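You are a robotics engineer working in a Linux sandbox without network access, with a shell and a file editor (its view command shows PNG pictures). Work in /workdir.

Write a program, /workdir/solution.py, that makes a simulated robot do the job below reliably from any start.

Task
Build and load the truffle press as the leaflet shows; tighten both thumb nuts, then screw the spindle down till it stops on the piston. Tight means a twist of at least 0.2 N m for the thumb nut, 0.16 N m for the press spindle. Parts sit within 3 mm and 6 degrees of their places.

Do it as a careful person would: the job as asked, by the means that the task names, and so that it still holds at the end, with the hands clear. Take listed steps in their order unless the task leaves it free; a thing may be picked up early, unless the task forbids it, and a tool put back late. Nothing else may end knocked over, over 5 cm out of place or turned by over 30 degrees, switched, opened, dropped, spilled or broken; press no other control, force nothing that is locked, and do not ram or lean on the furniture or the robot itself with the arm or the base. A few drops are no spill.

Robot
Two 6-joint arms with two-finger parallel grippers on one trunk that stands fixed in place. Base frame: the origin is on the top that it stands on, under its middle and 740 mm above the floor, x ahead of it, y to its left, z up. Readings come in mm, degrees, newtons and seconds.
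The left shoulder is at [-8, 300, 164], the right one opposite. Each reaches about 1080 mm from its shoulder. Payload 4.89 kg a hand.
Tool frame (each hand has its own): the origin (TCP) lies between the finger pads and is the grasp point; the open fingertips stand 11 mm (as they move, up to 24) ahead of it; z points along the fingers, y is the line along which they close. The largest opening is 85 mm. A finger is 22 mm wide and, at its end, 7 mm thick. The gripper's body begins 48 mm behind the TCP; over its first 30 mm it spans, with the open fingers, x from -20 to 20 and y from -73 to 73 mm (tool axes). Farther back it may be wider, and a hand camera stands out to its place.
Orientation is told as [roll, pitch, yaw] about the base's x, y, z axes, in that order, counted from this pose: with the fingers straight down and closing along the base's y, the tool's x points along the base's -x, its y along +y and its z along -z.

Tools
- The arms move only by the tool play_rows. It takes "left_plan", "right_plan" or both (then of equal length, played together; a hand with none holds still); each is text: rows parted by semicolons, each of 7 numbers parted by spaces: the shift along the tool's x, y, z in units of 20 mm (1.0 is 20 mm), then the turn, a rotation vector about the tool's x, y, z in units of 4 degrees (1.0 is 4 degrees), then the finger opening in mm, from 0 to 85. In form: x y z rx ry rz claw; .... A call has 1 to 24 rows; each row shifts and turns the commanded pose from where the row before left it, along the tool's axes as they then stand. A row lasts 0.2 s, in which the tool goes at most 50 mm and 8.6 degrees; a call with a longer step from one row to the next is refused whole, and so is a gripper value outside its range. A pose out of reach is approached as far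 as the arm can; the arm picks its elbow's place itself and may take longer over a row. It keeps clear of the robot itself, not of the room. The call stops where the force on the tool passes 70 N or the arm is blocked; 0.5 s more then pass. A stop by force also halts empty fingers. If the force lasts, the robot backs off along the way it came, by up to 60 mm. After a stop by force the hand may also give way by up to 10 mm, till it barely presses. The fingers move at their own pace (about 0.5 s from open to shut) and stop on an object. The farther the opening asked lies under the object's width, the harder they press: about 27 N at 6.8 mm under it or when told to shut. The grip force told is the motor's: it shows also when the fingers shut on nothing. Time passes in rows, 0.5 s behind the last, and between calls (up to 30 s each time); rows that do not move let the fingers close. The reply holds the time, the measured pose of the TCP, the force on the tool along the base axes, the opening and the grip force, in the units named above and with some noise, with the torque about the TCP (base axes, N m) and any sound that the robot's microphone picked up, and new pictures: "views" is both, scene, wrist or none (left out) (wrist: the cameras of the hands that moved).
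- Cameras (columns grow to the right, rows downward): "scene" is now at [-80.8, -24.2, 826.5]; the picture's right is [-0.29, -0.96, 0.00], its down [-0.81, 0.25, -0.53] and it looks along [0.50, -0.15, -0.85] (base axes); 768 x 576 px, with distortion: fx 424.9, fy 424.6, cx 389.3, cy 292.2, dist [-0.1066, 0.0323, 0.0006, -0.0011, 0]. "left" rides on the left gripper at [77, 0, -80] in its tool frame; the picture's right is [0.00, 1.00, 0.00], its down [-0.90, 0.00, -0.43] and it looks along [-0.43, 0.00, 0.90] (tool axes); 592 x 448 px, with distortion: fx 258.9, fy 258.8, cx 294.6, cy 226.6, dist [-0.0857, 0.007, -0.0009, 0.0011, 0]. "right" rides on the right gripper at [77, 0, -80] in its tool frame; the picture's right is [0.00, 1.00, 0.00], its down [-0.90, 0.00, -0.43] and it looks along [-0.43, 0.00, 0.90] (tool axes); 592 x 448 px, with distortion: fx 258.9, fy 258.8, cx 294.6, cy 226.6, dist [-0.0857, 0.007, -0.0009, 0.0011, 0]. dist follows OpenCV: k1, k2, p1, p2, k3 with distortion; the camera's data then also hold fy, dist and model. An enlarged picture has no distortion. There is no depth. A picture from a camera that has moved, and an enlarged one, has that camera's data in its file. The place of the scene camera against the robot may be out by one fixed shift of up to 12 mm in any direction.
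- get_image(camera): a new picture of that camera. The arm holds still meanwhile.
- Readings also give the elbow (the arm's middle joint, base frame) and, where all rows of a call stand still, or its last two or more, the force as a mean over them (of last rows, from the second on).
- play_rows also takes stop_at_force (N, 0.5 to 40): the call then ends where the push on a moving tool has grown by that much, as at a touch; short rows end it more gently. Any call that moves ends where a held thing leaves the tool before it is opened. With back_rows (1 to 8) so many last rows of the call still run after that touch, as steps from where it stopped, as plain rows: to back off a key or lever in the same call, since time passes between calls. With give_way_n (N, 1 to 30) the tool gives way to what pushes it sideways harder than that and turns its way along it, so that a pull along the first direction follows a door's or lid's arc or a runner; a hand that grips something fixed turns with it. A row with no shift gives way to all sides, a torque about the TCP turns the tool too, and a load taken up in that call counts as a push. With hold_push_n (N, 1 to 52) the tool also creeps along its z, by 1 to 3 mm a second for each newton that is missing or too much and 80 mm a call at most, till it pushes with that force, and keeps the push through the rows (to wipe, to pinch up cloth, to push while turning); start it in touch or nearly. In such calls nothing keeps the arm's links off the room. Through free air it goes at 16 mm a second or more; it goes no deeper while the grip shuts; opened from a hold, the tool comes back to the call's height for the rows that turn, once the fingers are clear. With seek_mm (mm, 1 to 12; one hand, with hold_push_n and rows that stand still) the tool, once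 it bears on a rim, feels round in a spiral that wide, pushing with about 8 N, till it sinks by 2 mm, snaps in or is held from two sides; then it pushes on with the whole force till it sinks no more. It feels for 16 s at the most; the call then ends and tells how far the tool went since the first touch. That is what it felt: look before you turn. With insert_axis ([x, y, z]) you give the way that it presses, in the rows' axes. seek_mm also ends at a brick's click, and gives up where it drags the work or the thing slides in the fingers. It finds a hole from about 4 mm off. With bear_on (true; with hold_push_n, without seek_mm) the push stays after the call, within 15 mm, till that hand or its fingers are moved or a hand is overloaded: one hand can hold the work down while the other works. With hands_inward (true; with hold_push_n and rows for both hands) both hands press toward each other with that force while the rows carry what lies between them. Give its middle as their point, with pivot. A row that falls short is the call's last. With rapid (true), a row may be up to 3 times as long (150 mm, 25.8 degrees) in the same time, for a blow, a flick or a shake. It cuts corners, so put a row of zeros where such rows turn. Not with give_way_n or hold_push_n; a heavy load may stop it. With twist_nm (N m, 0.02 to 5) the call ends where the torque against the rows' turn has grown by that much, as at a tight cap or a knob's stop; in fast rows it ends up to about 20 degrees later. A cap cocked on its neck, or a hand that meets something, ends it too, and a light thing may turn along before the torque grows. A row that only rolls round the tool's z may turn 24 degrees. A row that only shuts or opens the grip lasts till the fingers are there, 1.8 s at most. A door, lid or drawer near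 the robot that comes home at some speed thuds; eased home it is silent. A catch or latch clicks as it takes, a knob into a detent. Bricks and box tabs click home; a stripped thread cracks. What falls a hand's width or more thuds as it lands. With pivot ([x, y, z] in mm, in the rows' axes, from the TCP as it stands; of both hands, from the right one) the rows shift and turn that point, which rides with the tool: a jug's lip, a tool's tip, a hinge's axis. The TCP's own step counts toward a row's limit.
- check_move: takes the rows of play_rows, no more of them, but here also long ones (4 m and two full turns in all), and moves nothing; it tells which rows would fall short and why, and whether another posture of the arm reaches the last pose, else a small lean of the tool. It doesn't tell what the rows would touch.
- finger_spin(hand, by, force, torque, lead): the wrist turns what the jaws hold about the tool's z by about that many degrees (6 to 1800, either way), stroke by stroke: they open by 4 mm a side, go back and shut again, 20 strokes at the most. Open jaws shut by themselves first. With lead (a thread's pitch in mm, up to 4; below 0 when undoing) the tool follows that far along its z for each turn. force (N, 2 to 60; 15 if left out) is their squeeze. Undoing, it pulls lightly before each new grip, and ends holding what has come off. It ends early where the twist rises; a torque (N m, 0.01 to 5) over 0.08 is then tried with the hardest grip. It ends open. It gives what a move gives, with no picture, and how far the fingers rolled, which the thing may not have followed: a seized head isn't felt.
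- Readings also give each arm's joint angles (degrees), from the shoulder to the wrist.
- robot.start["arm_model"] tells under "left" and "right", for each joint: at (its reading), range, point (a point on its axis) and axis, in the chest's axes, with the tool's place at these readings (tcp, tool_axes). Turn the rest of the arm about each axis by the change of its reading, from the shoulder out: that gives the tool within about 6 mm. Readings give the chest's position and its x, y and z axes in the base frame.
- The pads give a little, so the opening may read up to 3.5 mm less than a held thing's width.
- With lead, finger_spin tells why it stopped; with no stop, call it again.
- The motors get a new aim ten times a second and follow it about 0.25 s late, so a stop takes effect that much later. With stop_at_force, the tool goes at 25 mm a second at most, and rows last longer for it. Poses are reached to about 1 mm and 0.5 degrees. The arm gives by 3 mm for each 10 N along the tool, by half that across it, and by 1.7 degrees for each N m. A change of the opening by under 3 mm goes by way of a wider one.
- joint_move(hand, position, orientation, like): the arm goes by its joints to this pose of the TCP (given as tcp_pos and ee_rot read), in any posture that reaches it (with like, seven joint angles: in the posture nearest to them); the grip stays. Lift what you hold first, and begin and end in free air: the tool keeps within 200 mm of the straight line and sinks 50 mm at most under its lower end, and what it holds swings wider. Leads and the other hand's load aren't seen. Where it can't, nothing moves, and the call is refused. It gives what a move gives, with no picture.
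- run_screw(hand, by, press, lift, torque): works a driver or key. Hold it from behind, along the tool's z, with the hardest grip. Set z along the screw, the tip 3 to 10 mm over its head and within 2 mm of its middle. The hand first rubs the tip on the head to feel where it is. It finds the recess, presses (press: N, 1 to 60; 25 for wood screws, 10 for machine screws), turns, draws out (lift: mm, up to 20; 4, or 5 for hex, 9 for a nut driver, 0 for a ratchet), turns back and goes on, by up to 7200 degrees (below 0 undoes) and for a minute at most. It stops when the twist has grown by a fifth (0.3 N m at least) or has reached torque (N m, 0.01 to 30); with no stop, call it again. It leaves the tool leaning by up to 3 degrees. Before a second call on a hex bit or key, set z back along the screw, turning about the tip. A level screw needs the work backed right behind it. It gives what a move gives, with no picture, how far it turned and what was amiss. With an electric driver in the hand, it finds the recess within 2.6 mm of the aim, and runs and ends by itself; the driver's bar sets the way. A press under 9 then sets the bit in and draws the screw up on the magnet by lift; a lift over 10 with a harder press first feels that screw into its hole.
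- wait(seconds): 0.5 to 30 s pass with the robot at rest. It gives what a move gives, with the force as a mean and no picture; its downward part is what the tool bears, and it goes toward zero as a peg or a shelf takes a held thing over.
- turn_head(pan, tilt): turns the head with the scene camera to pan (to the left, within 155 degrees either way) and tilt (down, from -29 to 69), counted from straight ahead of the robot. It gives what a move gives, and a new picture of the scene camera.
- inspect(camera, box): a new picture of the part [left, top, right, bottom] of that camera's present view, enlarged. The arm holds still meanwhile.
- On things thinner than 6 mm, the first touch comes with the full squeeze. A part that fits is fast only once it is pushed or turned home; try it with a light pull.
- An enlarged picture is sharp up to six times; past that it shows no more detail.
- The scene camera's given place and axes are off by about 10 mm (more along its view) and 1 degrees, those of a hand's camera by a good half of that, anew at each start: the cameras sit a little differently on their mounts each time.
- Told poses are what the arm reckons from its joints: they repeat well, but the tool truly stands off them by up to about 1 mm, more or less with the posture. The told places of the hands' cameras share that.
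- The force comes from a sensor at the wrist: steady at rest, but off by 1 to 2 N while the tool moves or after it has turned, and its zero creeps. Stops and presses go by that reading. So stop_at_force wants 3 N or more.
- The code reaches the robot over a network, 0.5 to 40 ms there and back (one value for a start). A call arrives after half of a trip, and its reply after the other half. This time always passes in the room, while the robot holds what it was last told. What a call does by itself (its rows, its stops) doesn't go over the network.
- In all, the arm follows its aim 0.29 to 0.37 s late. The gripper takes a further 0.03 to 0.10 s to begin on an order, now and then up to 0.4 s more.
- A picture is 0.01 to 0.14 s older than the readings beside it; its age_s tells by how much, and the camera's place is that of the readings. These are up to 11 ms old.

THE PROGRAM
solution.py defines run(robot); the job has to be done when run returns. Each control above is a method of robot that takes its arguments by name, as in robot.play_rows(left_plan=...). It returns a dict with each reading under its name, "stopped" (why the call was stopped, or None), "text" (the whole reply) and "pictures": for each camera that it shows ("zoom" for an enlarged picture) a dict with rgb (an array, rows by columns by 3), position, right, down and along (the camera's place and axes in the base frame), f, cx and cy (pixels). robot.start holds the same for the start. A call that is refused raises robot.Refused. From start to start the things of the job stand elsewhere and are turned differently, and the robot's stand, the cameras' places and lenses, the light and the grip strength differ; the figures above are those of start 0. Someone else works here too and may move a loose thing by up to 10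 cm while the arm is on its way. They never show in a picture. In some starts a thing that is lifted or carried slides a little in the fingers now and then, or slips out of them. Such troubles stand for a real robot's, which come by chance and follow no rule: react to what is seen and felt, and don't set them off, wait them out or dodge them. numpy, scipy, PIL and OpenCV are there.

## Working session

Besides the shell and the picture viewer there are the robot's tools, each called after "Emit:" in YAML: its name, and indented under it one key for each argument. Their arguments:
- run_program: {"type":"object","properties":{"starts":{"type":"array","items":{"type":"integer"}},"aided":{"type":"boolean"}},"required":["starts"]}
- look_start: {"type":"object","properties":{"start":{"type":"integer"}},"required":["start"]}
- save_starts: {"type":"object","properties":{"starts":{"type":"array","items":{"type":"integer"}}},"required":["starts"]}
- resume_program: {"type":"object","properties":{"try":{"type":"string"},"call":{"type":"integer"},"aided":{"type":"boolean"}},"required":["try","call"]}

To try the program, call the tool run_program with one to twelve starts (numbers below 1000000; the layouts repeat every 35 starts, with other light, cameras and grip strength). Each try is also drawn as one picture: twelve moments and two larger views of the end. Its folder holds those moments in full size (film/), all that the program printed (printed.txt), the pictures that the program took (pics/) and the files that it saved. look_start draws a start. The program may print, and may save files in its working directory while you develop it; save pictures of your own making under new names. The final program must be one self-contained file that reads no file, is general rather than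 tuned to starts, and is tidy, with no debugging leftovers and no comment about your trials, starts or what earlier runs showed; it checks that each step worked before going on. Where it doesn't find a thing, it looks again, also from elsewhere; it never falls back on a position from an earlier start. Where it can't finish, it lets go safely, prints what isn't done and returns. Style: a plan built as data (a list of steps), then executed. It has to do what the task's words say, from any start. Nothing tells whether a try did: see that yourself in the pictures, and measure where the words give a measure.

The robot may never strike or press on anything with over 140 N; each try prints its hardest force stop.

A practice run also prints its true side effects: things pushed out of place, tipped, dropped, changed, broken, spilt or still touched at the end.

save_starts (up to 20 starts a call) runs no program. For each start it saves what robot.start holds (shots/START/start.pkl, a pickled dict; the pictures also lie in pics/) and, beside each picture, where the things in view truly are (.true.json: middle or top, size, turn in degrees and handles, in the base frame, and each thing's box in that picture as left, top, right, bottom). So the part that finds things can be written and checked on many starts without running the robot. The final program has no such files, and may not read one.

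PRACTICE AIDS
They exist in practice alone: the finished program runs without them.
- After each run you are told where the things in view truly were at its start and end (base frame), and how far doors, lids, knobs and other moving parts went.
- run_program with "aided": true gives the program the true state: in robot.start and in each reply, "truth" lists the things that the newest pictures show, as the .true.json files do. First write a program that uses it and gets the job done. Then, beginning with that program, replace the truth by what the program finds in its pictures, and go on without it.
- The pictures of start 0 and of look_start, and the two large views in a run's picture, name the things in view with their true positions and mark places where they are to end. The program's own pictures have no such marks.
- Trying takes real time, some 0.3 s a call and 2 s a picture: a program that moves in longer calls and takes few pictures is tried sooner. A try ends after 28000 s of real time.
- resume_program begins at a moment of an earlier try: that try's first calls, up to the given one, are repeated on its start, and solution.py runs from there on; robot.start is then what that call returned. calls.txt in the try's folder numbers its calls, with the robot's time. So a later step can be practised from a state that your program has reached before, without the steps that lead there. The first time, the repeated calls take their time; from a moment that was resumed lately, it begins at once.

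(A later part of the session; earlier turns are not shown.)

```bash
cd /workdir; cat dev/20_vision.py dev/22_survey.py
```

```text
# ---------------------------------------------------------------- seeing

class Camera:
    """A camera: its told place on what carries it, and the step from there to its true one."""

    def __init__(self, picture, carrier):
        self.mount = inverse(carrier) @ told_pose(picture)
        self.error, self.calibrated = np.zeros(6), False


def told_pose(picture):
    left, _, right = np.linalg.svd(np.array([picture["right"], picture["down"], picture["along"]]).T)
    pose = shift(*picture["position"])
    pose[:3, :3] = left @ right
    return pose


class View:
    """One picture, with the pose of what carried the camera and the robot's parts that are in the way."""

    def __init__(self, picture, camera, carrier, in_the_way=()):
        self.camera, self.told, self.in_the_way = camera, carrier @ camera.mount, list(in_the_way)
        self.focal = np.array([picture["f"], picture.get("fy", picture["f"])])
        self.centre = np.array([picture["cx"], picture["cy"]])
        self.distortion = picture.get("dist")
        self.rgb = picture["rgb"]
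        self.size = np.array(self.rgb.shape[1::-1])
        gain = np.float32(110.0 / max(np.median(self.rgb.mean(2)), 50.0))
        self.image = cv2.GaussianBlur(self.rgb * gain, (0, 0), 0.7)
        self.tones = np.sqrt(440 * (self.image + 6))
        self.fields = {}

    @property
    def pose(self):
        return self.told @ step(self.camera.error)

    def project(self, points, pose=None):
        local = apply(inverse(self.pose if pose is None else pose), points)
        depth = np.maximum(local[..., 2], 1.0)
        x, y = local[..., 0] / depth, local[..., 1] / depth
        if self.distortion is not None:
            k1, k2, p1, p2 = self.distortion[:4]
            r2 = np.minimum(x * x + y * y, 3.5)
            radial = 1 + r2 * (k1 + r2 * k2)
            x, y = (x * radial + 2 * p1 * x * y + p2 * (r2 + 2 * x * x),
                    y * radial + 2 * p2 * x * y + p1 * (r2 + 2 * y * y))
        return np.stack([x, y], -1) * self.focal + self.centre

    def inside(self, pixels, margin=3.0):
        return ((pixels > margin) & (pixels < self.size - 1 - margin)).all(-1)

    def scale(self, point):
        """Millimetres per pixel at that point."""
        return max(apply(inverse(self.pose), point)[2], 1.0) / self.focal[0]

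    def field(self, blur):
        """Edge direction at each pixel as a doubled angle, of length near 1 on a clear edge."""
        blur = max(0.7, 2 ** (round(2 * np.log2(blur)) / 2))
        if blur not in self.fields:
            self.fields[blur] = edge_field(self.tones, blur)
        return self.fields[blur]


def sample(image, pixels, method=cv2.INTER_LINEAR):
    """Values of the image at an array (rows, columns, 2) of places."""
    return cv2.remap(image, pixels.astype(np.float32), None, method, borderMode=cv2.BORDER_REPLICATE)


def edge_field(image, blur):
    fine = max(0.5, blur / 2)
    smooth = cv2.GaussianBlur(image, (0, 0), fine)
    gx, gy = (cv2.Sobel(smooth, cv2.CV_32F, *order, scale=np.hypot(fine, 0.9) / 8) for order in ((1, 0), (0, 1)))
    xx, xy, yy = ((a * b).sum(2) for a, b in ((gx, gx), (gx, gy), (gy, gy)))
    tensor = cv2.GaussianBlur(np.dstack([xx - yy, 2 * xy, xx + yy]), (0, 0), blur * 0.7)
    return tensor[..., :2] / (tensor[..., 2:] + 60.0)


def hidden(points, eye, things):
    """Which points are hidden from the eye by any of the things."""
    rays = eye - points
    far = length(rays)
    rays = rays / far[:, None]
    blocked = np.zeros(len(points), bool)
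    for thing in things:
        towards = thing.middle - points
        along = (towards * rays).sum(1)
        half = np.sqrt(np.maximum(thing.shape.radius ** 2 - (towards ** 2).sum(1) + along ** 2, 0))
        first, last = np.maximum(along - half, 0.5), np.minimum(along + half, far - 25)
        test = np.flatnonzero((last > first) & ~blocked)
        depths = first[test, None] + (last - first)[test, None] * np.linspace(0, 1, 36) ** 1.4
        blocked[test] = (thing.distance(points[test, None] + depths[..., None] * rays[test, None]) < -0.8).any(1)
    return blocked


def facing_edges(thing, eye):
    """Points and tangents, in the thing's own frame, of its edges and outlines as seen from the eye."""
    shape, eye = thing.shape, apply(inverse(thing.pose), eye)
    edges = shape.edges if lean(thing.pose) < 20 else shape.contours
    points, tangents, fillets = edges[:, :3], edges[:, 3:6], edges[:, 6]
    points = points + fillets[:, None] * unit(np.cross(tangents, eye - points))
    rays = unit(eye - points)
    keep = (shape.distance(points) > -0.9) & (length(np.cross(tangents, rays)) > 0.25)
    keep &= (fillets == 0) | (shape.distance(points - 6 * rays) > -0.8)
    return points[keep], tangents[keep]


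def outline(view, thing, others=()):
    """Those of the thing's edges that lie in the picture and are hidden by nothing."""
    points, tangents = facing_edges(thing, origin(view.pose))
    placed = apply(thing.pose, points)
    keep = view.inside(view.project(placed))
    keep[keep] = ~hidden(placed[keep], origin(view.pose), [thing, *view.in_the_way, *others])
    return points[keep], tangents[keep]


def image_normals(view, points, tangents):
    pixels = view.project(points)
    along = unit(view.project(points + 0.2 * tangents) - pixels)
    return pixels, np.stack([-along[..., 1], along[..., 0]], -1)


def thinned(rows, most):
    return rows[np.linspace(0, len(rows) - 1, min(most, len(rows))).astype(int)]


def search(view, thing, spans, spacing, others=(), about=None):
    """The thing at that pose, on a grid round its present one, at which the view shows its edges best.

    The spans are the grid's six half-widths in the axes of `about` (by default its own, at its middle).
    """
    about = thing.pose @ shift(*thing.shape.middle) if about is None else about
    points, tangents = (thinned(rows, 120) for rows in outline(view, thing, others))
    if len(points) < 12:
        return thing
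    turn_spacing = np.degrees(spacing / length(apply(thing.pose, points) - origin(about)).max())
    grid = np.array(list(itertools.product(*(np.arange(-int(span / gap), int(span / gap) + 1) * gap
                                             for span, gap in zip(spans, [spacing] * 3 + [turn_spacing] * 3)))))
    steps = np.tile(np.eye(4), (len(grid), 1, 1))
    steps[:, :3, :3], steps[:, :3, 3] = Rotation.from_rotvec(grid[:, 3:], degrees=True).as_matrix(), grid[:, :3]
    poses = about @ steps @ inverse(about) @ thing.pose
    scores = []
    for batch in np.array_split(poses, len(poses) // 2000 + 1):
        turned = batch[:, :3, :3].transpose(0, 2, 1)
        pixels, normals = image_normals(view, points @ turned + batch[:, None, :3, 3], tangents @ turned)
        field = sample(view.field(0.6 * spacing / view.scale(thing.middle)), pixels)
        x, y = normals[..., 0], normals[..., 1]
        scores.append(((field[..., 0] * (x * x - y * y) + field[..., 1] * 2 * x * y) * view.inside(pixels)).mean(1))
    return thing.at(poses[np.concatenate(scores).argmax()])


Marks = namedtuple("Marks", "view points normals pixels scale weights")


def trace(view, points, tangents, pose, reach):
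    """Finds the picture's edge near each expected one, within `reach` mm."""
    scale = view.scale(apply(pose, points.mean(0)))
    pixels, normals = image_normals(view, apply(pose, points), tangents @ pose[:3, :3].T)
    width = max(reach / scale, 1.6)
    gap = max(0.5, width / 16)
    offsets = np.arange(-np.ceil(width / gap) - 2, np.ceil(width / gap) + 3) * gap
    along = np.stack([normals[:, 1], -normals[:, 0]], -1)
    profile = np.mean([sample(view.tones, (pixels + side * along)[:, None] + offsets[:, None] * normals[:, None],
                              cv2.INTER_CUBIC) for side in (-1.0, 0.0, 1.0)], 0)
    slope = length(profile[:, 2:] - profile[:, :-2]) / (2 * gap)
    before, here, after = slope[:, :-2], slope[:, 1:-1], slope[:, 2:]
    offsets = offsets[2:-2]
    merit = np.sqrt(here) * (here >= before) * (here >= after) * np.exp(-0.7 * (offsets / width) ** 2)
    best = np.arange(len(points)), merit.argmax(1)
    bend = np.minimum(before[best] - 2 * here[best] + after[best], -1e-6)
    found = offsets[best[1]] + gap * np.clip(0.5 * (before[best] - after[best]) / bend, -0.5, 0.5)
    weights = (merit[best] > 0) * here[best] ** 2 / (here[best] ** 2 + 30.0)
    return Marks(view, points, normals, pixels + found[:, None] * normals, scale, weights)


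def misses(marks, pose, camera_pose=None):
    """How far, in mm, the shape's edges at this pose lie from the traced ones."""
    return ((marks.view.project(apply(pose, marks.points), camera_pose) - marks.pixels) * marks.normals).sum(1) * marks.scale


def solve(residuals, start, spread, weights, noise, rounds=4):
    """Robust least squares; `spread` tells how far each unknown may be from zero (0: fixed)."""
    values, free = np.array(start, float), np.flatnonzero(spread)
    prior = np.diag(1 / np.asarray(spread, float)[free] ** 2)
    base = residuals(values)
    slopes = np.array([(residuals(values + 1e-3 * np.eye(len(values))[i]) - base) / 1e-3 for i in free]).T
    for _ in range(rounds):
        now = residuals(values)
        weighted = slopes.T * (weights / (noise ** 2 + now ** 2))
        values[free] -= np.linalg.solve(weighted @ slopes + prior, weighted @ now + prior @ values[free])
    return values


Fit = namedtuple("Fit", "pose support marks")


def fit(views, thing, spread, others=(), about=None, start=None, reaches=(1.4, 0.8, 0.5)):
    """Draws the thing on to the edges in the views, beginning at the pose `start`.

    `spread` is how far it may be from its present pose, as six numbers in the axes of `about`.
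    The support is the share of its visible edges that the views show where they should be.
    """
    about = thing.pose @ shift(*thing.shape.middle) if about is None else about
    start, own = thing.pose if start is None else start, inverse(about) @ thing.pose
    values = difference(about, start @ inverse(own)) * (np.asarray(spread) > 0)
    outlines = [(view, *outline(view, thing.at(start), others)) for view in views]
    outlines = [entry for entry in outlines if len(entry[1]) >= 12]
    if not outlines:
        return Fit(start, 0.0, [])
    for reach in reaches:
        marks = [trace(*entry, about @ step(values) @ own, reach) for entry in outlines]
        noise = np.concatenate([np.full(len(m.points), np.hypot(reach / 4, m.scale / 4)) for m in marks])
        weights = np.concatenate([m.weights for m in marks])
        values = solve(lambda v: np.concatenate([misses(m, about @ step(v) @ own) for m in marks]),
                       values, spread, weights / 4, noise)
    pose = about @ step(values) @ own
    close = np.concatenate([np.abs(misses(m, pose)) < 0.35 + 0.4 * m.scale for m in marks])
    return Fit(pose, float((weights * close).mean()), marks)


def locate(view, thing, leeway, others=(), about=None):
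    """The better of two fits: from near the thing's pose, and from the best pose within the leeway."""
    starts = (search(view, near, np.minimum(leeway, (1.7, 1.7, 1.7, 3, 3, 2)), 0.8, others, about)
              for near in (thing, search(view, thing, leeway, 1.6, others, about)))
    fits = [fit([view], thing, leeway, others, about, start.pose) for start in starts]
    return max(fits, key=lambda found: found.support)


def calibrate(camera, sightings):
    """Finds the camera's error from (pose, marks) of upright things, each seen from several sides."""
    def placed(values, i):
        x, y, angle = values[6 + 3 * i:9 + 3 * i]
        return sightings[i][0] @ step([x, y, 0, 0, 0, angle])

    def residuals(values):
        error = step(values[:6])
        return np.concatenate([misses(m, placed(values, i), m.view.told @ error)
                               for i, (_, marks) in enumerate(sightings) for m in marks])
    every = [m for _, marks in sightings for m in marks]
    noise = np.concatenate([np.full(len(m.points), np.hypot(0.25, m.scale / 4)) for m in every])
    values = np.r_[camera.error, np.zeros(3 * len(sightings))]
    for looseness in (12, 4, 1):
        values = solve(residuals, values, [6, 6, 12, 0.6, 0.6, 0.6] + [20, 20, 10] * len(sightings),
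                       np.concatenate([m.weights for m in every]) / 8, noise * looseness)
    camera.error = values[:6]
    return [placed(values, i) for i in range(len(sightings))]


# ---------------------------------------------------------------- finding things on the table

CORNER, CELL, CELLS = np.array([-100.0, -840.0]), 2.0, (440, 560)
WINDOW = 560.0
TALLEST = 280.0


def cells_of(points):
    """The rows and the columns of the cells that these points lie in."""
    cells = np.clip(np.round((points[..., :2] - CORNER) / CELL).astype(int), 0, np.subtract(CELLS, 1))
    return cells[..., 0], cells[..., 1]


def silhouette(view, things, margin):
    """1 where the picture shows one of these things, with a margin in pixels; else 0."""
    mask = np.zeros(view.size[::-1], np.float32)
    for thing in things:
        for piece in thing.shape.pieces:
            points = apply(thing.pose, piece)
            rays = points - origin(view.pose)
            points = points[rays @ view.pose[:3, 2] > np.maximum(0.3 * length(rays), 25)]
            if len(points):
                cv2.fillConvexPoly(mask, cv2.convexHull(np.round(view.project(points)).astype(np.int32)), 1.0)
    return cv2.dilate(mask, np.ones((2 * margin + 1,) * 2))


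def tints(image):
    """Colours in the form of COLOURS, with the wood's not yet taken off."""
    red, green, blue = np.moveaxis(np.log(image + 3), -1, 0)
    return np.stack([red - green, blue - green, green], -1)


def wood_tint(views):
    """The colour of the table: the middle one of all that the views show in front of the arm."""
    points = np.mgrid[150:580:8, -500:0:8, 0:1].reshape(3, -1).T
    colours = []
    for view in views:
        pixels = view.project(points)
        colours.append(sample(view.image, pixels[None])[0][view.inside(pixels)])
    return np.median(tints(np.vstack(colours)), 0)


def likeness(tint, colour):
    """From 0 to 1, how much each of these tints is like the colour."""
    spread = (0.09, 0.11, 0.8 if colour == "wood" else 0.55)
    return np.exp(-0.5 * (((tint - np.float32(COLOURS[colour])) / np.float32(spread)) ** 2).sum(-1))


@lru_cache(maxsize=None)
def top_faces(shape, tilt):
    """Points well inside the faces that show from above when the shape lies tipped by that much."""
    pose = resting(shape, tilt, 0)
    line, back = np.arange(-shape.radius, shape.radius, 1.5), inverse(pose)
    points = np.stack(np.broadcast_arrays(line[:, None], line, 2 * shape.radius), -1)
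    for _ in range(30):
        gap = shape.distance(apply(back, points))
        points[..., 2] -= np.clip(gap, 0, 30)
    height = np.where(gap < 0.3, points[..., 2], -99)
    even = ndimage.maximum_filter(height, 3) - ndimage.minimum_filter(height, 3) < 4
    return apply(back, thinned(points[even & (height > 0)], 37))


def resting(shape, tilt, yaw):
    """The pose of a shape that is tipped over by `tilt` and rests with its middle above the origin."""
    pose = turn(z=yaw) @ turn(x=tilt) @ shift(*-shape.middle)
    return shift(z=-apply(pose, shape.skin)[:, 2].min()) @ pose


class Overhead:
    """A view redrawn as if from straight above: a level at any height is a scaled copy of it."""

    def __init__(self, view, wood):
        self.view, self.eye = view, origin(view.pose)
        line = np.arange(-WINDOW, WINDOW, CELL)
        points = np.stack(np.broadcast_arrays(line[:, None] + self.eye[0], line + self.eye[1], 0.0), -1)
        self.pixels, rays = np.float32(view.project(points)), unit(points - self.eye)
        seen = 1 - sample(silhouette(view, view.in_the_way, 7), self.pixels)
        seen *= view.inside(self.pixels, 7) & (rays @ view.pose[:3, 2] > 0.5) & (rays[..., 2] < -0.56)
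        picture = sample(view.image, self.pixels)
        self.tint = np.float32(tints(picture) - wood)
        self.layers = {"seen": seen, "edges": edge_field(picture, 0.8) * seen[..., None]}

    def mark_colour(self, colour):
        """Adds the layer of the likeness to this colour."""
        self.layers["colour"] = likeness(self.tint, colour) * self.layers["seen"]

    def mark_open(self, things):
        """Adds the layer of those rays that meet nothing but the table or these things."""
        known = sample(silhouette(self.view, things, 3), self.pixels) > 0.5
        self.layers["open"] = ((likeness(self.tint, "wood") > 0.4) | known) * self.layers["seen"]

    def level(self, layer, height):
        """A layer as it would lie at that height."""
        scale = self.eye[2] / (self.eye[2] - height)
        x, y = ((CORNER - self.eye[:2]) * scale + WINDOW) / CELL
        return cv2.warpAffine(self.layers[layer], np.array([[scale, 0, y], [0, scale, x]]), CELLS[::-1],
                              flags=cv2.INTER_LINEAR | cv2.WARP_INVERSE_MAP)


class Survey:
    """Several views of the table, joined level by level."""

    def __init__(self, views):
        wood = wood_tint(views)
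        self.overheads = [Overhead(view, wood) for view in views]
        self.shares = {}

    def total(self, layer, height):
        return sum(view.level(layer, height) for view in self.overheads)

    def share(self, layer, height):
        """What the views agree on at this height, as a list of channels."""
        height = 2 * round(height / 2)
        if (layer, height) not in self.shares:
            count = self.total("seen", height) + 1
            self.shares[layer, height] = [channel / count for channel in cv2.split(self.total(layer, height))]
        return self.shares[layer, height]

    def gathered(self, layer, points, weights):
        """For each cell, the weighted mean of a layer at these points round it."""
        cells = np.round(points[:, :2] / CELL).astype(int)
        rim = np.abs(cells).max()
        rows, columns = np.subtract(CELLS, 2 * rim)
        total = np.zeros((rows, columns), np.float32)
        for (i, j), height, factors in zip(cells + rim, points[:, 2], weights / len(points)):
            for channel, factor in zip(self.share(layer, height), factors):
                cv2.scaleAdd(channel[i:i + rows, j:j + columns], factor, total, total)
        return np.pad(total, rim)

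    def likely(self, kind, tilt, count):
        """The few best poses for such a thing at this tilt, by its edges and its colour: (score, thing)."""
        shape, eye = SHAPES[kind], 600 * UP
        thing = Thing(shape, resting(shape, tilt, 0), kind)
        points, tangents = facing_edges(thing, eye)
        level = np.abs(tangents @ thing.pose[2, :3]) < 0.7
        edges = thinned(np.c_[points, tangents][level & ~hidden(apply(thing.pose, points), eye, [thing])], 71)
        yaws = range(0, 360, 6) if tilt % 180 else range(0, 180, 5) if kind in LONG else [0]
        faces, self.shares = top_faces(shape, tilt), {}
        for overhead in self.overheads:
            overhead.mark_colour(shape.colour)
        best, best_yaw = np.zeros(CELLS, np.float32), np.zeros(CELLS)
        for yaw in yaws:
            pose = resting(shape, tilt, yaw)
            x, y = unit(edges[:, 3:] @ pose[:2, :3].T).T
            lines = self.gathered("edges", apply(pose, edges[:, :3]), np.c_[x * x - y * y, -2 * x * y])
            colour = self.gathered("colour", apply(pose, faces), np.ones((len(faces), 1)))
            score = np.sqrt(np.maximum(lines, 0) * colour)
            best_yaw[score > best] = yaw
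            best = np.maximum(best, score)
        found = []
        for _ in range(count):
            _, score, _, (j, i) = cv2.minMaxLoc(best)
            found.append((score, thing.at(shift(*CORNER + CELL * np.array([i, j])) @ resting(shape, tilt, best_yaw[i, j]))))
            cv2.circle(best, (j, i), 10, 0.0, -1)
        return found

    def skyline(self, things):
        """How high things other than these may stand in each cell."""
        for overhead in self.overheads:
            overhead.mark_open(things)
        heights = np.full(CELLS, TALLEST, np.float32)
        for height in np.arange(TALLEST - 10, -1, -10):
            heights[self.total("open", height) > np.maximum(0.45 * self.total("seen", height), 0.9)] = height
        return cv2.dilate(cv2.medianBlur(heights, 3), np.ones((5, 5)))


def with_surroundings(heights):
    """Fills in what lies round the wood: leaflets that lean back beyond it, and low things beside it."""
    free = heights < 15
    beyond = np.cumsum(free[::-1], 0)[::-1] == 0
    heights = np.where(beyond, 20 + 2.3 * CELL * np.cumsum(beyond, 0), heights)
    beside = CELL * ndimage.minimum_filter1d(free.sum(0), 9) < 150
    return np.float32(np.where(beside, np.minimum(heights, 90), heights))
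```

```bash
cd /workdir; cat dev/24_bench.py dev/25_reach.py dev/30_arm.py
```

```text
# ---------------------------------------------------------------- what is known of the table

# For each kind: how many there are, the least merit of a true find, and the tilts it can rest at, the usual one first.
KINDS = {
    "cup": (1, 0.22, (0, 90, 180)), "holder": (1, 0.25, (0, 180)), "die": (1, 0.16, (0, 180)),
    "barrel": (1, 0.21, (0, 90)), "roll": (1, 0.11, (0, 90)), "piston": (1, 0.26, (0, 90, 128, 180)),
    "crossbar": (1, 0.15, (0, 90)), "nut": (2, 0.15, (0, 90, 180)), "spindle": (1, 0.065, (77, 180)),
    "stand": (1, 0.2, (0,))}
ON_TABLE = (10, 10, 0, 0, 0, 10)


def standing(thing):
    return lean(thing.pose) < 20


def on_its_side(thing):
    return 20 <= lean(thing.pose) < 160


def freedom(thing):
    """How far, in its own axes, a thing that lies loose may be from a rough pose."""
    if on_its_side(thing):
        return 5, 1.5, 5, 6, 6, 0
    return (5, 5, 3, 8, 8, 0) if thing.kind == "roll" else (5, 5, 0, 0, 0, 5 * (thing.kind in LONG))


def best_views(views, thing, count):
    return sorted(views, key=lambda view: -unit(thing.middle - origin(view.pose)) @ (view.pose[:3, 2] - UP))[:count]


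def overlap(thing, others):
    return any(other.distance(thinned(thing.skin, 200)).min() < -3 for other in others
               if length(other.middle - thing.middle) < other.shape.radius + thing.shape.radius)


class Bench:
    """The job's things as last seen, a skyline of everything else, and what has failed so far."""

    def __init__(self):
        self.things, self.heights = [], np.zeros(CELLS, np.float32)
        self.doubted_things, self.shunned_poses, self.kept_clear = [], [], []

    def find(self, kind, seated):
        return [thing for thing in self.things if thing.kind == kind and thing.seated == seated]

    def but(self, thing):
        return [other for other in self.things if other is not thing]

    def without(self, things):
        """The bench as it would be with these things gone."""
        emptied = copy.copy(self)
        emptied.things = [thing for thing in self.things if thing not in things]
        return emptied

    @property
    def loose_parts(self):
        return [thing for thing in self.things if thing.kind in GRIPS and not thing.seated]

    @property
    def press(self):
        return [thing for thing in self.things if thing.seated]

    @property
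    def frame(self):
        return self.find("frame", True)[0]

    def set_frame(self, pose):
        """Puts the frame at that pose, and all that is in it."""
        if not self.things:
            self.things = [Thing(SHAPES["frame"], pose, "frame")]
            self.things[0].seated = True
        if abs(wrap(heading(pose) - heading(self.frame.pose))) > 90:
            pose = pose @ turn(z=180)
        change = pose @ inverse(self.frame.pose)
        for thing in self.press:
            thing.pose = change @ thing.pose

    def take_in(self, views):
        """Finds the frame and every loose thing anew."""
        self.things, first = self.press, not views[0].camera.calibrated
        if first:
            self.calibrate_by_frame(views)
        survey = Survey(views)
        fits = []
        for pose in [self.frame.pose] + [thing.pose for _, thing in survey.likely("frame", 0, 2)]:
            self.set_frame(pose)
            fits.append(fit(best_views(views, self.frame, 5), self.frame, ON_TABLE, self.but(self.frame), reaches=(4, 2, 1)))
        self.set_frame(max(fits, key=lambda found: found.support).pose)
        self.gather(survey, views, lambda tilts: tilts[:1])
        self.gather(survey, views, lambda tilts: tilts[1:])
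        if first:
            views[0].camera.calibrated = self.calibrate(views, 0) > 5
        self.heights = with_surroundings(survey.skyline(self.things))

    def missing(self, kind):
        return KINDS[kind][0] - sum(thing.kind == kind for thing in self.things)

    def gather(self, survey, views, some):
        """Adds the things that are still missing, at some of their tilts, the surest finds first."""
        finds = []
        for kind, (_, least, tilts) in KINDS.items():
            for tilt in some(tilts) if self.missing(kind) else ():
                for score, thing in survey.likely(kind, tilt, self.missing(kind) + 3):
                    if score > least and not overlap(thing, self.things + ROBOT_FEET):
                        found = fit(best_views(views, thing, 4), thing, freedom(thing), self.press,
                                    thing.pose @ thing.shape.belly, reaches=(3, 1.6, 1))
                        finds.append((score * found.support * self.trust(thing.at(found.pose)), thing.at(found.pose)))
        for merit, thing in sorted(finds, key=lambda entry: -entry[0]):
            if merit > KINDS[thing.kind][1] and self.missing(thing.kind) and not overlap(thing, self.things):
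                self.things.append(thing)

    def trust(self, thing):
        """Less than 1 where a close look has already failed to show such a thing."""
        return 0.7 ** sum(other.kind == thing.kind and length(other.middle - thing.middle) < 8
                          for other in self.doubted_things)

    def calibrate_by_frame(self, views):
        """Closes in on the frame's place and the camera's error together, from one likely place after another."""
        for _, guess in Survey(views).likely("frame", 0, 5):
            views[0].camera.error = np.zeros(6)
            self.set_frame(guess.pose)
            if all(self.calibrate(views, span) for span in (36, 18, 8)):
                return
        raise Trouble("the frame is not to be seen")

    def calibrate(self, views, span):
        """Finds how the camera truly sits from the things that stand flat, each sought `span` mm round its place.

        Tells how many things it went by.
        """
        sightings, spacing = [], max(span / 9, 2.0)
        spread = np.maximum(ON_TABLE, (span, span, span, span / 12, span / 12, 0))
        for thing in self.things:
            if thing.kind == "frame" or not thing.seated and lean(thing.pose) < 0.1 and thing.kind != "roll":
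                fits = [fit([view], thing, spread, self.but(thing), reaches=(spacing, 1.2, 0.8),
                            start=search(view, thing, (span, span, 0.8 * span, 0, 0, span / 4), spacing).pose)
                        for view in best_views(views, thing, 8)]
                marks = [found.marks[0] for found in fits if found.support > 0.35]
                if len(marks) > 1:
                    sightings.append((thing, marks))
        if not sightings:
            return 0
        poses = calibrate(views[0].camera, [(thing.pose, marks) for thing, marks in sightings])
        for (thing, _), pose in zip(sightings, poses):
            if thing.seated:
                self.set_frame(pose)
            else:
                thing.pose = pose
        return len(sightings)

    def skyline(self, points):
        return self.heights[cells_of(points)]

    def block(self, thing):
        """Notes that something unseen stands where this thing would."""
        self.heights[cells_of(thing.skin)] = np.maximum(self.heights[cells_of(thing.skin)], 60)

    def gaps(self, thing):
        """For each cell of the table, how far it is to anything other than this thing."""
        free = np.uint8(self.heights < 15)
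        for other in self.but(thing) + ROBOT_FEET + self.kept_clear:
            for piece in other.shape.pieces:
                cv2.fillConvexPoly(free, cv2.convexHull(np.int32(np.c_[cells_of(apply(other.pose, piece))[::-1]])), 0)
        return CELL * cv2.distanceTransform(free, cv2.DIST_L2, 5)

# ---------------------------------------------------------------- the right arm's build

SHOULDER_HEIGHT, UPPER_ARM, FOREARM, SIDESTEP, WRIST, HAND = 164.0, 425.0, 392.0, 134.0, 100.0, 242.0


def wrist_turn(swing, pitch, bend, roll):
    return turn(z=swing) @ turn(y=pitch) @ turn(x=90 - bend) @ turn(z=-roll) @ FINGERS_DOWN


def posture(pose):
    """A tool pose as swing of the arm, reach of the wrist, height of the TCP and three wrist angles.

    Straight lines in these numbers lead round the arm's foot and keep the wrist within its ranges.
    """
    x, y, _ = origin(pose) - HAND * pose[:3, 2] - FOOT
    reach = np.sqrt(max(x * x + y * y - SIDESTEP ** 2, 0.0))
    swing = np.degrees(np.arctan2(y, x) - np.arctan2(SIDESTEP, reach))
    out, side, up = (turn(z=-swing) @ pose)[:3, 2]
    pitch, bend = np.degrees(np.arctan2(-out, -up)), np.degrees(np.arccos(np.clip(side, -1, 1)))
    roll = heading(inverse(wrist_turn(swing, pitch, bend, 0)) @ pose)
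    return np.array([swing, reach, pose[2, 3], pitch, bend, roll])


def tool_pose(numbers):
    swing, reach, height, pitch, bend, roll = numbers
    pose = wrist_turn(swing, pitch, bend, roll)
    pose[:3, 3] = FOOT + apply(turn(z=swing), [reach, SIDESTEP, 0]) + HAND * pose[:3, 2]
    pose[2, 3] = height
    return pose


def limbs(pose):
    """The joint angles for a tool pose, and the arm's pieces as ends and radii of capsules."""
    swing, reach, height, pitch, bend, roll = posture(pose)
    level = height - HAND * pose[2, 2]
    link = np.array([np.cos(np.radians(pitch)), 0, -np.sin(np.radians(pitch))])
    shoulder, wrist = np.array([0, 0, SHOULDER_HEIGHT]), np.array([reach, 0, level]) - WRIST * link
    span = length(wrist - shoulder)
    fold = np.arccos(np.clip((span ** 2 - UPPER_ARM ** 2 - FOREARM ** 2) / (2 * UPPER_ARM * FOREARM), -1, 1))
    rise = (np.arctan2(wrist[0], wrist[2] - SHOULDER_HEIGHT)
            - np.arctan2(FOREARM * np.sin(fold), UPPER_ARM + FOREARM * np.cos(fold)))
    elbow = shoulder + UPPER_ARM * np.array([np.sin(rise), 0, np.cos(rise)])
    side, fingers = np.array([0.0, 1.0, 0.0]), (turn(z=-swing) @ pose)[:3, 2]
    centre = wrist + WRIST * link + SIDESTEP * side
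    ends = np.array([
        [[0, 0, 0], shoulder],
        [shoulder, shoulder + 150 * side],
        [shoulder + 138 * side, elbow + 138 * side],
        [elbow + 7 * side, wrist + 7 * side],
        [wrist, wrist + SIDESTEP * side],
        [wrist + SIDESTEP * side - 15 * link, centre],
        [centre - 15 * fingers, centre + 105 * fingers]])
    rise, fold = np.degrees([rise, fold])
    joints = np.array([swing, rise, fold, rise + fold - pitch, bend, roll])
    return joints, FOOT + apply(turn(z=swing), ends)


def sweep(a, b):
    """Poses half a row apart that lead from a to b round the arm's foot."""
    first, last = posture(a), posture(b)
    rough = [tool_pose(numbers) for numbers in np.linspace(first, last, 9)]
    changes = np.array([difference(p, q) for p, q in zip(rough, rough[1:])])
    count = int(np.ceil(8 * max(length(changes[:, :3]).max() / 45, length(changes[:, 3:]).max() / 8, 0.01)))
    return [tool_pose(numbers) for numbers in np.linspace(first, last, 2 * count + 1)[1:-1]] + [b]

# ---------------------------------------------------------------- moving

class Arm:
    """One arm: keeps count of its commanded pose and of its latest readings."""

    def __init__(self, robot, side):
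        self.robot, self.side = robot, side
        self.read(robot.start)
        self.aim, self.claw = self.pose, min(self.opening, 85)
        self.lens = robot.start["pictures"][side]
        self.camera = Camera(self.lens, self.pose)

    def read(self, reply):
        attitude = np.eye(4)
        attitude[:3, :3] = Rotation.from_euler("xyz", reply[self.side + "_ee_rot"], degrees=True).as_matrix()
        self.pose = shift(*reply[self.side + "_tcp_pos"]) @ attitude @ FINGERS_DOWN
        self.opening = max(reply[self.side + "_opening"], 0.0)
        return reply

    def rows(self, poses):
        changes = [difference(a, b) / [20, 20, 20, 4, 4, 4] for a, b in zip([self.aim] + poses, poses)]
        return {self.side + "_plan": "; ".join(" ".join(f"{value:.5f}" for value in (*change, self.claw))
                                               for change in changes)}

    def ask(self, control, **arguments):
        try:
            return getattr(self.robot, control)(**arguments)
        except self.robot.Refused as refusal:
            raise Trouble(f"the robot refused {control}: {refusal}") from None

    def reaches(self, poses):
        try:
            return "fall short" not in self.ask("check_move", **self.rows(list(thinned(np.array(poses), 24))))["text"]
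        except Trouble:
            return False

    def can_move(self, goal):
        return self.reaches(between(self.aim, goal, 6))

    def play(self, poses, **options):
        """Runs through the poses, a row each; tells why it was stopped, if it was."""
        for first in range(0, len(poses), 24):
            part = poses[first:first + 24]
            reply = self.read(self.ask("play_rows", **self.rows(part), **options))
            stopped = reply["stopped"] or ("out of reach" if "out of reach" in reply["text"] else None)
            self.aim = self.pose if stopped or {"hold_push_n", "twist_nm"} & set(options) else part[-1]
            if stopped and "left the tool" in stopped:
                raise Trouble("what the hand held has slipped out")
            if stopped:
                return stopped
        return None

    def follow(self, poses, rest=3):
        """Goes through free air and comes to rest."""
        stopped = self.play(poses + poses[-1:] * rest)
        if stopped:
            raise Trouble(f"the {self.side} arm was stopped: {stopped}")
        self.aim = self.aim @ step(0.3 * difference(self.aim, self.pose) * (rest >= 3))

    def move(self, goal, most=45.0, rest=3):
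        self.follow(between(self.aim, goal, most), rest)

    def feel(self, goal, most, force):
        """Goes slowly to the goal, or till it touches."""
        return self.play(between(self.aim, goal, most) + [goal], stop_at_force=force)

    def settle(self, goal):
        """Takes up what the joints' friction leaves of a move; it comes from above each time."""
        for _ in range(3):
            if length(origin(self.pose)[:2] - origin(goal)[:2]) < 0.45 and length(difference(self.pose, goal)[3:]) < 0.4:
                break
            self.aim = self.pose
            self.play([shift(z=4) @ goal, shift(z=2) @ goal, goal, goal])

    def grip(self, opening):
        self.claw = opening
        self.play([self.aim] * 2)

    def seek(self):
        """Bears down lightly and feels round for the hole."""
        self.play([self.aim] * 2, hold_push_n=10, seek_mm=2.5, insert_axis=(-self.aim[2, :3]).tolist())

    def spin(self, by, pitch, torque):
        """Turns what lies between the fingers along its thread; tells how far, and whether the twist rose to the torque."""
        reply = self.read(self.ask("finger_spin", hand=self.side, by=by, force=15, torque=torque, lead=pitch))
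        self.aim, self.claw = self.pose, min(self.opening, 85)
        return abs(reply["fingers rolled"]), "torque" in (reply["stopped"] or "")

    def meets_twist(self, torque):
        """Turns slowly on by a few degrees; tells whether the twist grew by that much."""
        return "torque" in (self.play(between(self.aim, self.aim @ turn(z=6), most_turn=0.251), twist_nm=torque) or "")

    def view(self, picture):
        return View(picture, self.camera, self.pose, [hand(self.pose, min(self.opening, 85))])

    def look(self):
        return self.view(self.ask("get_image", camera=self.side)["pictures"][self.side])

    def zoom(self, points, margin):
        """An enlarged picture of the part of the view that holds these points, with a margin in mm."""
        whole = self.view(self.lens)
        pixels = np.clip(whole.project(points), 0, whole.size)
        low, high = pixels.min(0), pixels.max(0)
        half = whole.size * np.clip(((high - low + 2 * margin / whole.scale(points.mean(0))) / whole.size).max(), 1 / 6, 1) / 2
        middle = np.clip((low + high) / 2, half, whole.size - half)
        box = [int(round(value)) for value in (*(middle - half), *(middle + half))]
        return self.view(self.ask("inspect", camera=self.side, box=box)["pictures"]["zoom"])
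```

```bash
cd /workdir; cat dev/26_plan.py
```

```text
# ---------------------------------------------------------------- choosing grasps and ways

LIMB_RADII = np.array([75.0, 84.0, 58.0, 48.0, 46.0, 46.0, 46.0])
HEAD_POLE = np.array([[0.0, 0.0, 0.0], [-60.0, 0.0, 820.0]])

# How each part is held to be put in: its width there, and the height of the fingertips over its foot.
GRIPS = {"cup": (56, 11), "holder": (62, 4), "die": (33, 10.5), "barrel": (50, 58), "roll": (38, 47),
         "piston": (22, 14), "crossbar": (30, 2.5), "nut": (27.6, 4), "spindle": (47, 79)}

# How far short of a grasp the hand stops to look.
HOVER = 75.0

Hold = namedtuple("Hold", "width held cost")
Grasp = namedtuple("Grasp", "cost hold tool opening")


def off_line(points, ends):
    """The least distance of the points from the line between two ends."""
    way = ends[1] - ends[0]
    return length(points - ends[0] - np.clip((points - ends[0]) @ way / (way @ way), 0, 1)[:, None] * way).min()


def under_shoulder(tool):
    return length(tool[:2, 3] - FOOT[:2]) < 190


def backed(tool, by):
    """The tool drawn back from the table: straight up, or along the fingers where the shoulder is in the way of that."""
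    return tool @ shift(z=-by) if under_shoulder(tool) else shift(z=by) @ tool


def strain(tool):
    """0 for a pose that the arm takes with ease, more near its limits, infinite past them."""
    (swing, rise, fold, wrist, bend, roll), ends = limbs(tool)
    skin, outer = apply(tool, gripper(60).skin[::5]), np.linspace(ends[2:, 0], ends[2:, 1], 12).reshape(-1, 3)
    angles = [158 - fold, (fold - 12) / 3, 160 - abs(swing), rise + 80, wrist + 55, 68 - abs(bend - 90), 171 - abs(roll)]
    gaps = [off_line(skin, ends[0]) - 78, off_line(skin, ends[1]) - 84, off_line(skin, ends[2]) - 80,
            off_line(skin, ends[3]) - 48, off_line(skin, HEAD_POLE) - 60, off_line(outer, HEAD_POLE) - 110]
    margins = np.r_[angles, np.divide(gaps, (3, 4, 4, 4, 4, 4))]
    return np.maximum(6 - margins, 0).sum() / 2 if margins.min() > 0 else np.inf


def clearance(points, radii, things):
    """The least gap, counted up to 30 mm, between balls round the points and the things."""
    least, radii = 30.0, np.broadcast_to(radii, len(points))
    for thing in things:
        near = length(points - thing.middle) < thing.shape.radius + radii + least
        if near.any():
            least = min(least, (thing.distance(points[near]) - radii[near]).min())
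    return least


def room(tool, points, things):
    """The least gap of the arm, and of these points that ride on the tool, to the things and to the table."""
    ends = limbs(tool)[1]
    ends[1] += 10 * UP
    middles, radii = np.linspace(ends[1:, 0], ends[1:, 1], 16).reshape(-1, 3), np.tile(LIMB_RADII[1:], 16)
    behind = apply(tool, points[points[:, 2] < -25])
    return min(clearance(apply(tool, points), 0.0, things), clearance(middles, radii, things),
               (middles[:, 2] - radii).min() - 10, behind[:, 2].min(initial=99) - 3)


def risk(bench, tool, points):
    """How much of the wrist, and of these points that ride on the tool, lies where something unknown may stand."""
    def share(placed):
        under = (bench.skyline(placed) > placed[:, 2] + 1) & (length(placed[:, :2] - FOOT[:2]) > 140)
        return np.clip(placed[under, 2] / 60, 0.5, 3).sum() / 15
    ends, underside = limbs(tool)[1][3:], np.vstack([around(8), (around(8) - UP) / 1.4, -UP])
    wrist = np.linspace(ends[:, 0], ends[:, 1], 6).reshape(-1, 1, 3)[1:] + 54 * underside
    return share(apply(tool, points)) + 20 * share(wrist.reshape(-1, 3))


def pose_cost(bench, tool, opening, thing):
    """How awkward it is to have the hand there, at this thing."""
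    cost = strain(tool)
    if cost < np.inf:
        skin = gripper(round(opening)).skin
        gap, doubt = room(tool, skin, bench.but(thing)), risk(bench, tool, skin)
        if gap > 0.5 and (gap < 12 or under_shoulder(tool)):
            gap = min(gap, *(room(backed(tool, by), skin, bench.but(thing)) for by in np.linspace(25, HOVER, 3)))
        cost += np.inf if gap < 0.5 or doubt > 50 else (8 / gap) ** 2 + 6 * np.log1p(doubt / 3) + doubt / 2
        cost += 8 * sum(length(pose[:2, 3] - tool[:2, 3]) < 25 and length(difference(pose, tool)[3:]) < 25
                        for pose in bench.shunned_poses)
    return cost


def fits_round(thing, tool, width):
    """Whether the fingers can shut to this width with nothing else of the hand touching the thing."""
    return clearance(hand(tool, width + 2).skin, 0.0, [thing]) > 0


def upright_holds(kind):
    width, tip = GRIPS[kind]
    return [(0.0, Hold(width, inverse(shift(z=tip + tip_ahead(width)) @ FINGERS_DOWN), 0.0))]


@lru_cache(maxsize=None)
def leaning_holds(kind, tilt):
    """Ways to grip across a round stretch of a thing that rests at this tilt: (place of that axis, hold)."""
    shape, holds = SHAPES[kind], []
    tubes = shape.solids[shape.solids[:, 4] > 0]
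    stretches = tubes[tubes[:, 4] == 6] if kind == "frame" else tubes[tubes[:, 4] > 10]
    for x, _, _, _, radius, _, low, high in stretches:
        core = Thing(Shape(tubes[tubes[:, 0] == x] - [x, 0, 0, 0, 0, 0, 0, 0]), resting(shape, tilt, 0))
        for slant, side in itertools.product(range(-70, 71, 10), (90, -90) if tilt % 180 else (90,)):
            hold = best_hold(core, 2 * radius, low, high, turn(x=slant) @ turn(z=side) @ FINGERS_DOWN)
            if hold:
                holds.append((x, hold._replace(cost=hold.cost + abs(slant) / 12 + abs(x) / 8)))
    return holds


def best_hold(thing, width, low, high, attitude):
    """Places the pads, at this attitude of the tool, over as much of the stretch from low to high as they can."""
    tip = tip_ahead(width)
    axis = apply(thing.pose, np.arange(low + 0.5, high)[:, None] * UP)
    places = axis.mean(0) + np.mgrid[-50:51:2, 0:1, -70:41:2].reshape(3, -1).T @ attitude[:3, :3].T
    lowest = min(hand(attitude, opening).skin[:, 2].min() for opening in (width, min(width + 22, 85)))
    places = places[places[:, 2] + lowest > 2]
    local = (axis - places[:, None]) @ attitude[:3, :3]
    touch = ((np.abs(local[..., 0]) < 9.5) & (np.abs(local[..., 2] - tip + 18.5) < 17)).sum(1)
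    costs = 15 / np.clip(touch, 1e-3, 24) + length(local - [0, 0, tip - 12]).min(1) / 10 + length(local.mean(1)) / 100
    for i in np.argsort(costs)[:150]:
        tool = shift(*places[i]) @ attitude
        if touch[i] >= 3 and fits_round(thing, tool, width):
            return Hold(width, inverse(tool) @ thing.pose, costs[i])
    return None


def any_holds(thing):
    """All holds on a thing as it rests; right by the arm's foot, also those with the very tips of the fingers."""
    tilts = KINDS[thing.kind][2] if thing.kind in KINDS else (0,)
    holds = leaning_holds(thing.kind, min(tilts, key=lambda tilt: abs(tilt - lean(thing.pose))))
    if on_its_side(thing) or length(thing.middle[:2] - FOOT[:2]) > 125:
        return holds
    return holds + [(x, Hold(width, held @ shift(*7 * unit(held[2, :3] * [1, 1, 0])), cost + 1))
                    for x, (width, held, cost) in holds if abs(held[2, 2]) < 0.9]


def working_holds(thing):
    """The holds by which a thing, as it rests, can go straight into the press."""
    if standing(thing):
        return upright_holds(thing.kind)
    if thing.kind != "spindle" or not on_its_side(thing):
        return []
    return [(x, hold._replace(cost=hold.cost + lean(hold.held @ FINGERS_DOWN) / 8 + 15 * (hold.held[0, 3] < 0)))
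            for x, hold in leaning_holds("spindle", 77)]


def grasps(bench, thing, holds):
    """These holds from every side that the thing allows, the best first.

    The heavy frame stays upright only if the fingers close along the line of its posts.
    """
    found = []
    for (x, hold), spin in itertools.product(holds, [0] if on_its_side(thing) else range(0, 360, 10)):
        tool = thing.pose @ shift(x) @ turn(z=spin) @ inverse(hold.held)
        if thing.kind in LONG:
            hold = hold._replace(held=inverse(tool) @ thing.pose)
            if thing.kind == "frame" and (abs(hold.held[1, 0]) < 0.98 or room(tool, thing.skin[:0], [thing]) < 6):
                continue
            if not fits_round(thing, tool, hold.width):
                continue
        for play, extra in ((22, 0), (11, 3)):
            opening = min(hold.width + play, 85)
            cost = pose_cost(bench, tool, opening, thing)
            if cost < np.inf:
                found.append(Grasp(hold.cost + cost + extra, hold, tool, opening))
            if cost < 5 or strain(tool) == np.inf:
                break
    return sorted(found, key=lambda grasp: grasp.cost)


def release_opening(hold):
    return min(hold.width + 10, 85)


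def ranked_goals(bench, thing, hold, goals):
    """Of the goals (cost, pose of the thing), those that can be reached with this hold, the best first."""
    costs = [(cost + pose_cost(bench, pose @ inverse(hold.held), release_opening(hold), thing), pose)
             for cost, pose in goals]
    return sorted((entry for entry in costs if entry[0] < np.inf), key=lambda entry: entry[0])


def laden(hold, thing):
    """Points on the hand and on the thing that it holds, in the tool frame."""
    return np.vstack([gripper(round(hold.width)).skin, apply(hold.held, thing.shape.skin)])


def carries(bench, thing, holds, goals_for):
    """Grasps from which the thing can be brought to one of the goals, the best first."""
    ranked, pairs = {}, []
    for grasp in grasps(bench, thing, holds):
        if len(pairs) > 30:
            break
        key = grasp.hold.held.tobytes()
        if key not in ranked:
            ranked[key] = ranked_goals(bench, thing, grasp.hold, goals_for(grasp.hold))
        pairs += [(grasp.cost + cost, grasp) for cost, _ in ranked[key][:1]]
    return [grasp for _, grasp in sorted(pairs, key=lambda pair: pair[0])]


def blockers(bench, thing, holds):
    """The loose parts that are in the way of the best of these holds on the thing."""
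    others = bench.without([thing]).loose_parts
    for _, _, tool, opening in grasps(bench.without(others), thing, holds)[:1]:
        skin = gripper(round(opening)).skin
        return [other for other in others for by in (0, HOVER)
                if room(backed(tool, by), skin, [other]) < min(8, room(backed(tool, by), skin, []))]
    return []


def free_spots(gaps):
    """The most open places of the table that the hand reaches with ease."""
    spots = np.mgrid[150:640:10, -760:120:10, 0:1].reshape(3, -1).T.astype(float)
    spots = spots[(np.abs(length(spots - FOOT) - 450) < 150) & (length(spots) > 220)]
    return spots[np.argsort(-gaps[cells_of(spots)])[:500]]


def rest_tilts(thing):
    """The tilts at which to put a thing down: as it belongs, or at least nearer to that than it lies."""
    if thing.kind == "spindle":
        return (77, 95, 115) if lean(thing.pose) > 130 else (77,)
    return [tilt for tilt in (0, 20, 35, 50, 65, 90) if tilt <= max(lean(thing.pose) - 60, 0)]


def table_goals(gaps, thing, hold):
    """For each way that this hold lets the thing be put down, the best place on the open table: (cost, pose)."""
    goals, spots, tilts = [], free_spots(gaps), rest_tilts(thing)
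    for tilt in {side * tilt for tilt in tilts for side in (1, -1)}:
        pose = turn(*tilt * hold.held[1, :3]) @ shift(*-thing.shape.middle)
        pose = shift(z=-apply(pose, thing.shape.skin)[:, 2].min()) @ pose
        points = np.vstack([thing.at(pose).skin, hand(pose @ inverse(hold.held), release_opening(hold)).skin])
        points = points[points[:, 2] < 50]
        footprint = points[np.r_[np.unique(points[:, :2] // 9, axis=0, return_index=True)[1],
                                 cv2.convexHull(np.float32(points[:, :2]), returnPoints=False)[:, 0]]]
        for yaw in range(0, 360, 20):
            gap = gaps[cells_of(spots[:, None] + apply(turn(z=yaw), footprint))].min(1)
            costs = (25 / np.clip(gap, 1, 55)) ** 2 + length(spots - thing.middle) / 300
            if gap[costs.argmin()] > 7:
                goals.append((costs.min() + (abs(tilt) - tilts[0]) / 3, shift(*spots[costs.argmin()]) @ turn(z=yaw) @ pose))
    return goals


def in_reach(place):
    """Whether the hand can come straight down on a press that stands there."""
    return 285 < length(place[:2] - FOOT[:2]) < 740


def frame_path(bench):
    """The best straight way for the frame to come within reach: the frame along it, and the loose parts in it."""
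    frame, found = bench.frame, []
    gaps, plate = bench.without(bench.loose_parts).gaps(frame), frame.skin[frame.skin[:, 2] < 1]
    for direction, far in itertools.product(around(36), range(30, 300, 10)):
        shifts = np.linspace(0.2, 1, 5)[:, None] * far * direction
        gap = gaps[cells_of(plate + shifts[:, None])].min()
        if gap > 5 and in_reach(frame.middle + shifts[-1]):
            path = [frame.at(shift(*by) @ frame.pose) for by in shifts]
            parts = [part for part in bench.loose_parts if clearance(thinned(part.skin, 80), 0.0, path) < 14]
            cramped = max(320 - length(path[-1].middle[:2] - FOOT[:2]), 0) / 30 + (15 / gap) ** 2
            found.append((far / 100 + len(parts) + cramped, path, parts))
    if not found:
        raise Trouble("there is no room to move the frame")
    return min(found, key=lambda entry: entry[0])[1:]


def can_lead(bench, grasp, path):
    """Whether the arm, with this grasp on the frame, keeps clear of everything along that path."""
    tools = [frame.pose @ inverse(grasp.hold.held) for frame in path]
    return all(pose_cost(bench, tool, grasp.opening, bench.frame) < np.inf and room(tool, frame.skin[:0], [frame]) > 6
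               for tool, frame in zip(tools, path))


def raised(pose, height):
    return shift(z=max(height - pose[2, 3], 0)) @ pose


def ways(bench, start, goal, points, things):
    """Clear ways from start to goal for these points on the tool, the lowest first: rows up, and rows across and down."""
    least_room = min(3, room(start, points[:0], things) - 1)

    def clear(tool):
        placed = apply(tool, points)
        return (strain(tool) < np.inf and placed[:, 2].min() > 70 and off_line(placed, limbs(tool)[1][1]) > 78
                and risk(bench, shift(z=-10) @ tool, points) < 0.3
                and clearance(placed, 0.0, things) > 12 and room(tool, points[:0], things) > least_room)
    for height in np.arange(max(start[2, 3], goal[2, 3]), 520, 20):
        first, last = raised(start, height), raised(goal, height)
        if clear(last):
            swing, _, _, _, _, roll = (posture(first) + posture(last)) / 2
            detour = tool_pose([swing, 400, height, 0, 90, roll])
            for across in (sweep(first, last), sweep(first, detour) + sweep(detour, last)):
                if all(map(clear, across)):
                    rise = between(start, first, 35) if height > start[2, 3] else []
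                    yield rise, across[1::2] + [last] + between(last, goal, 35)
```

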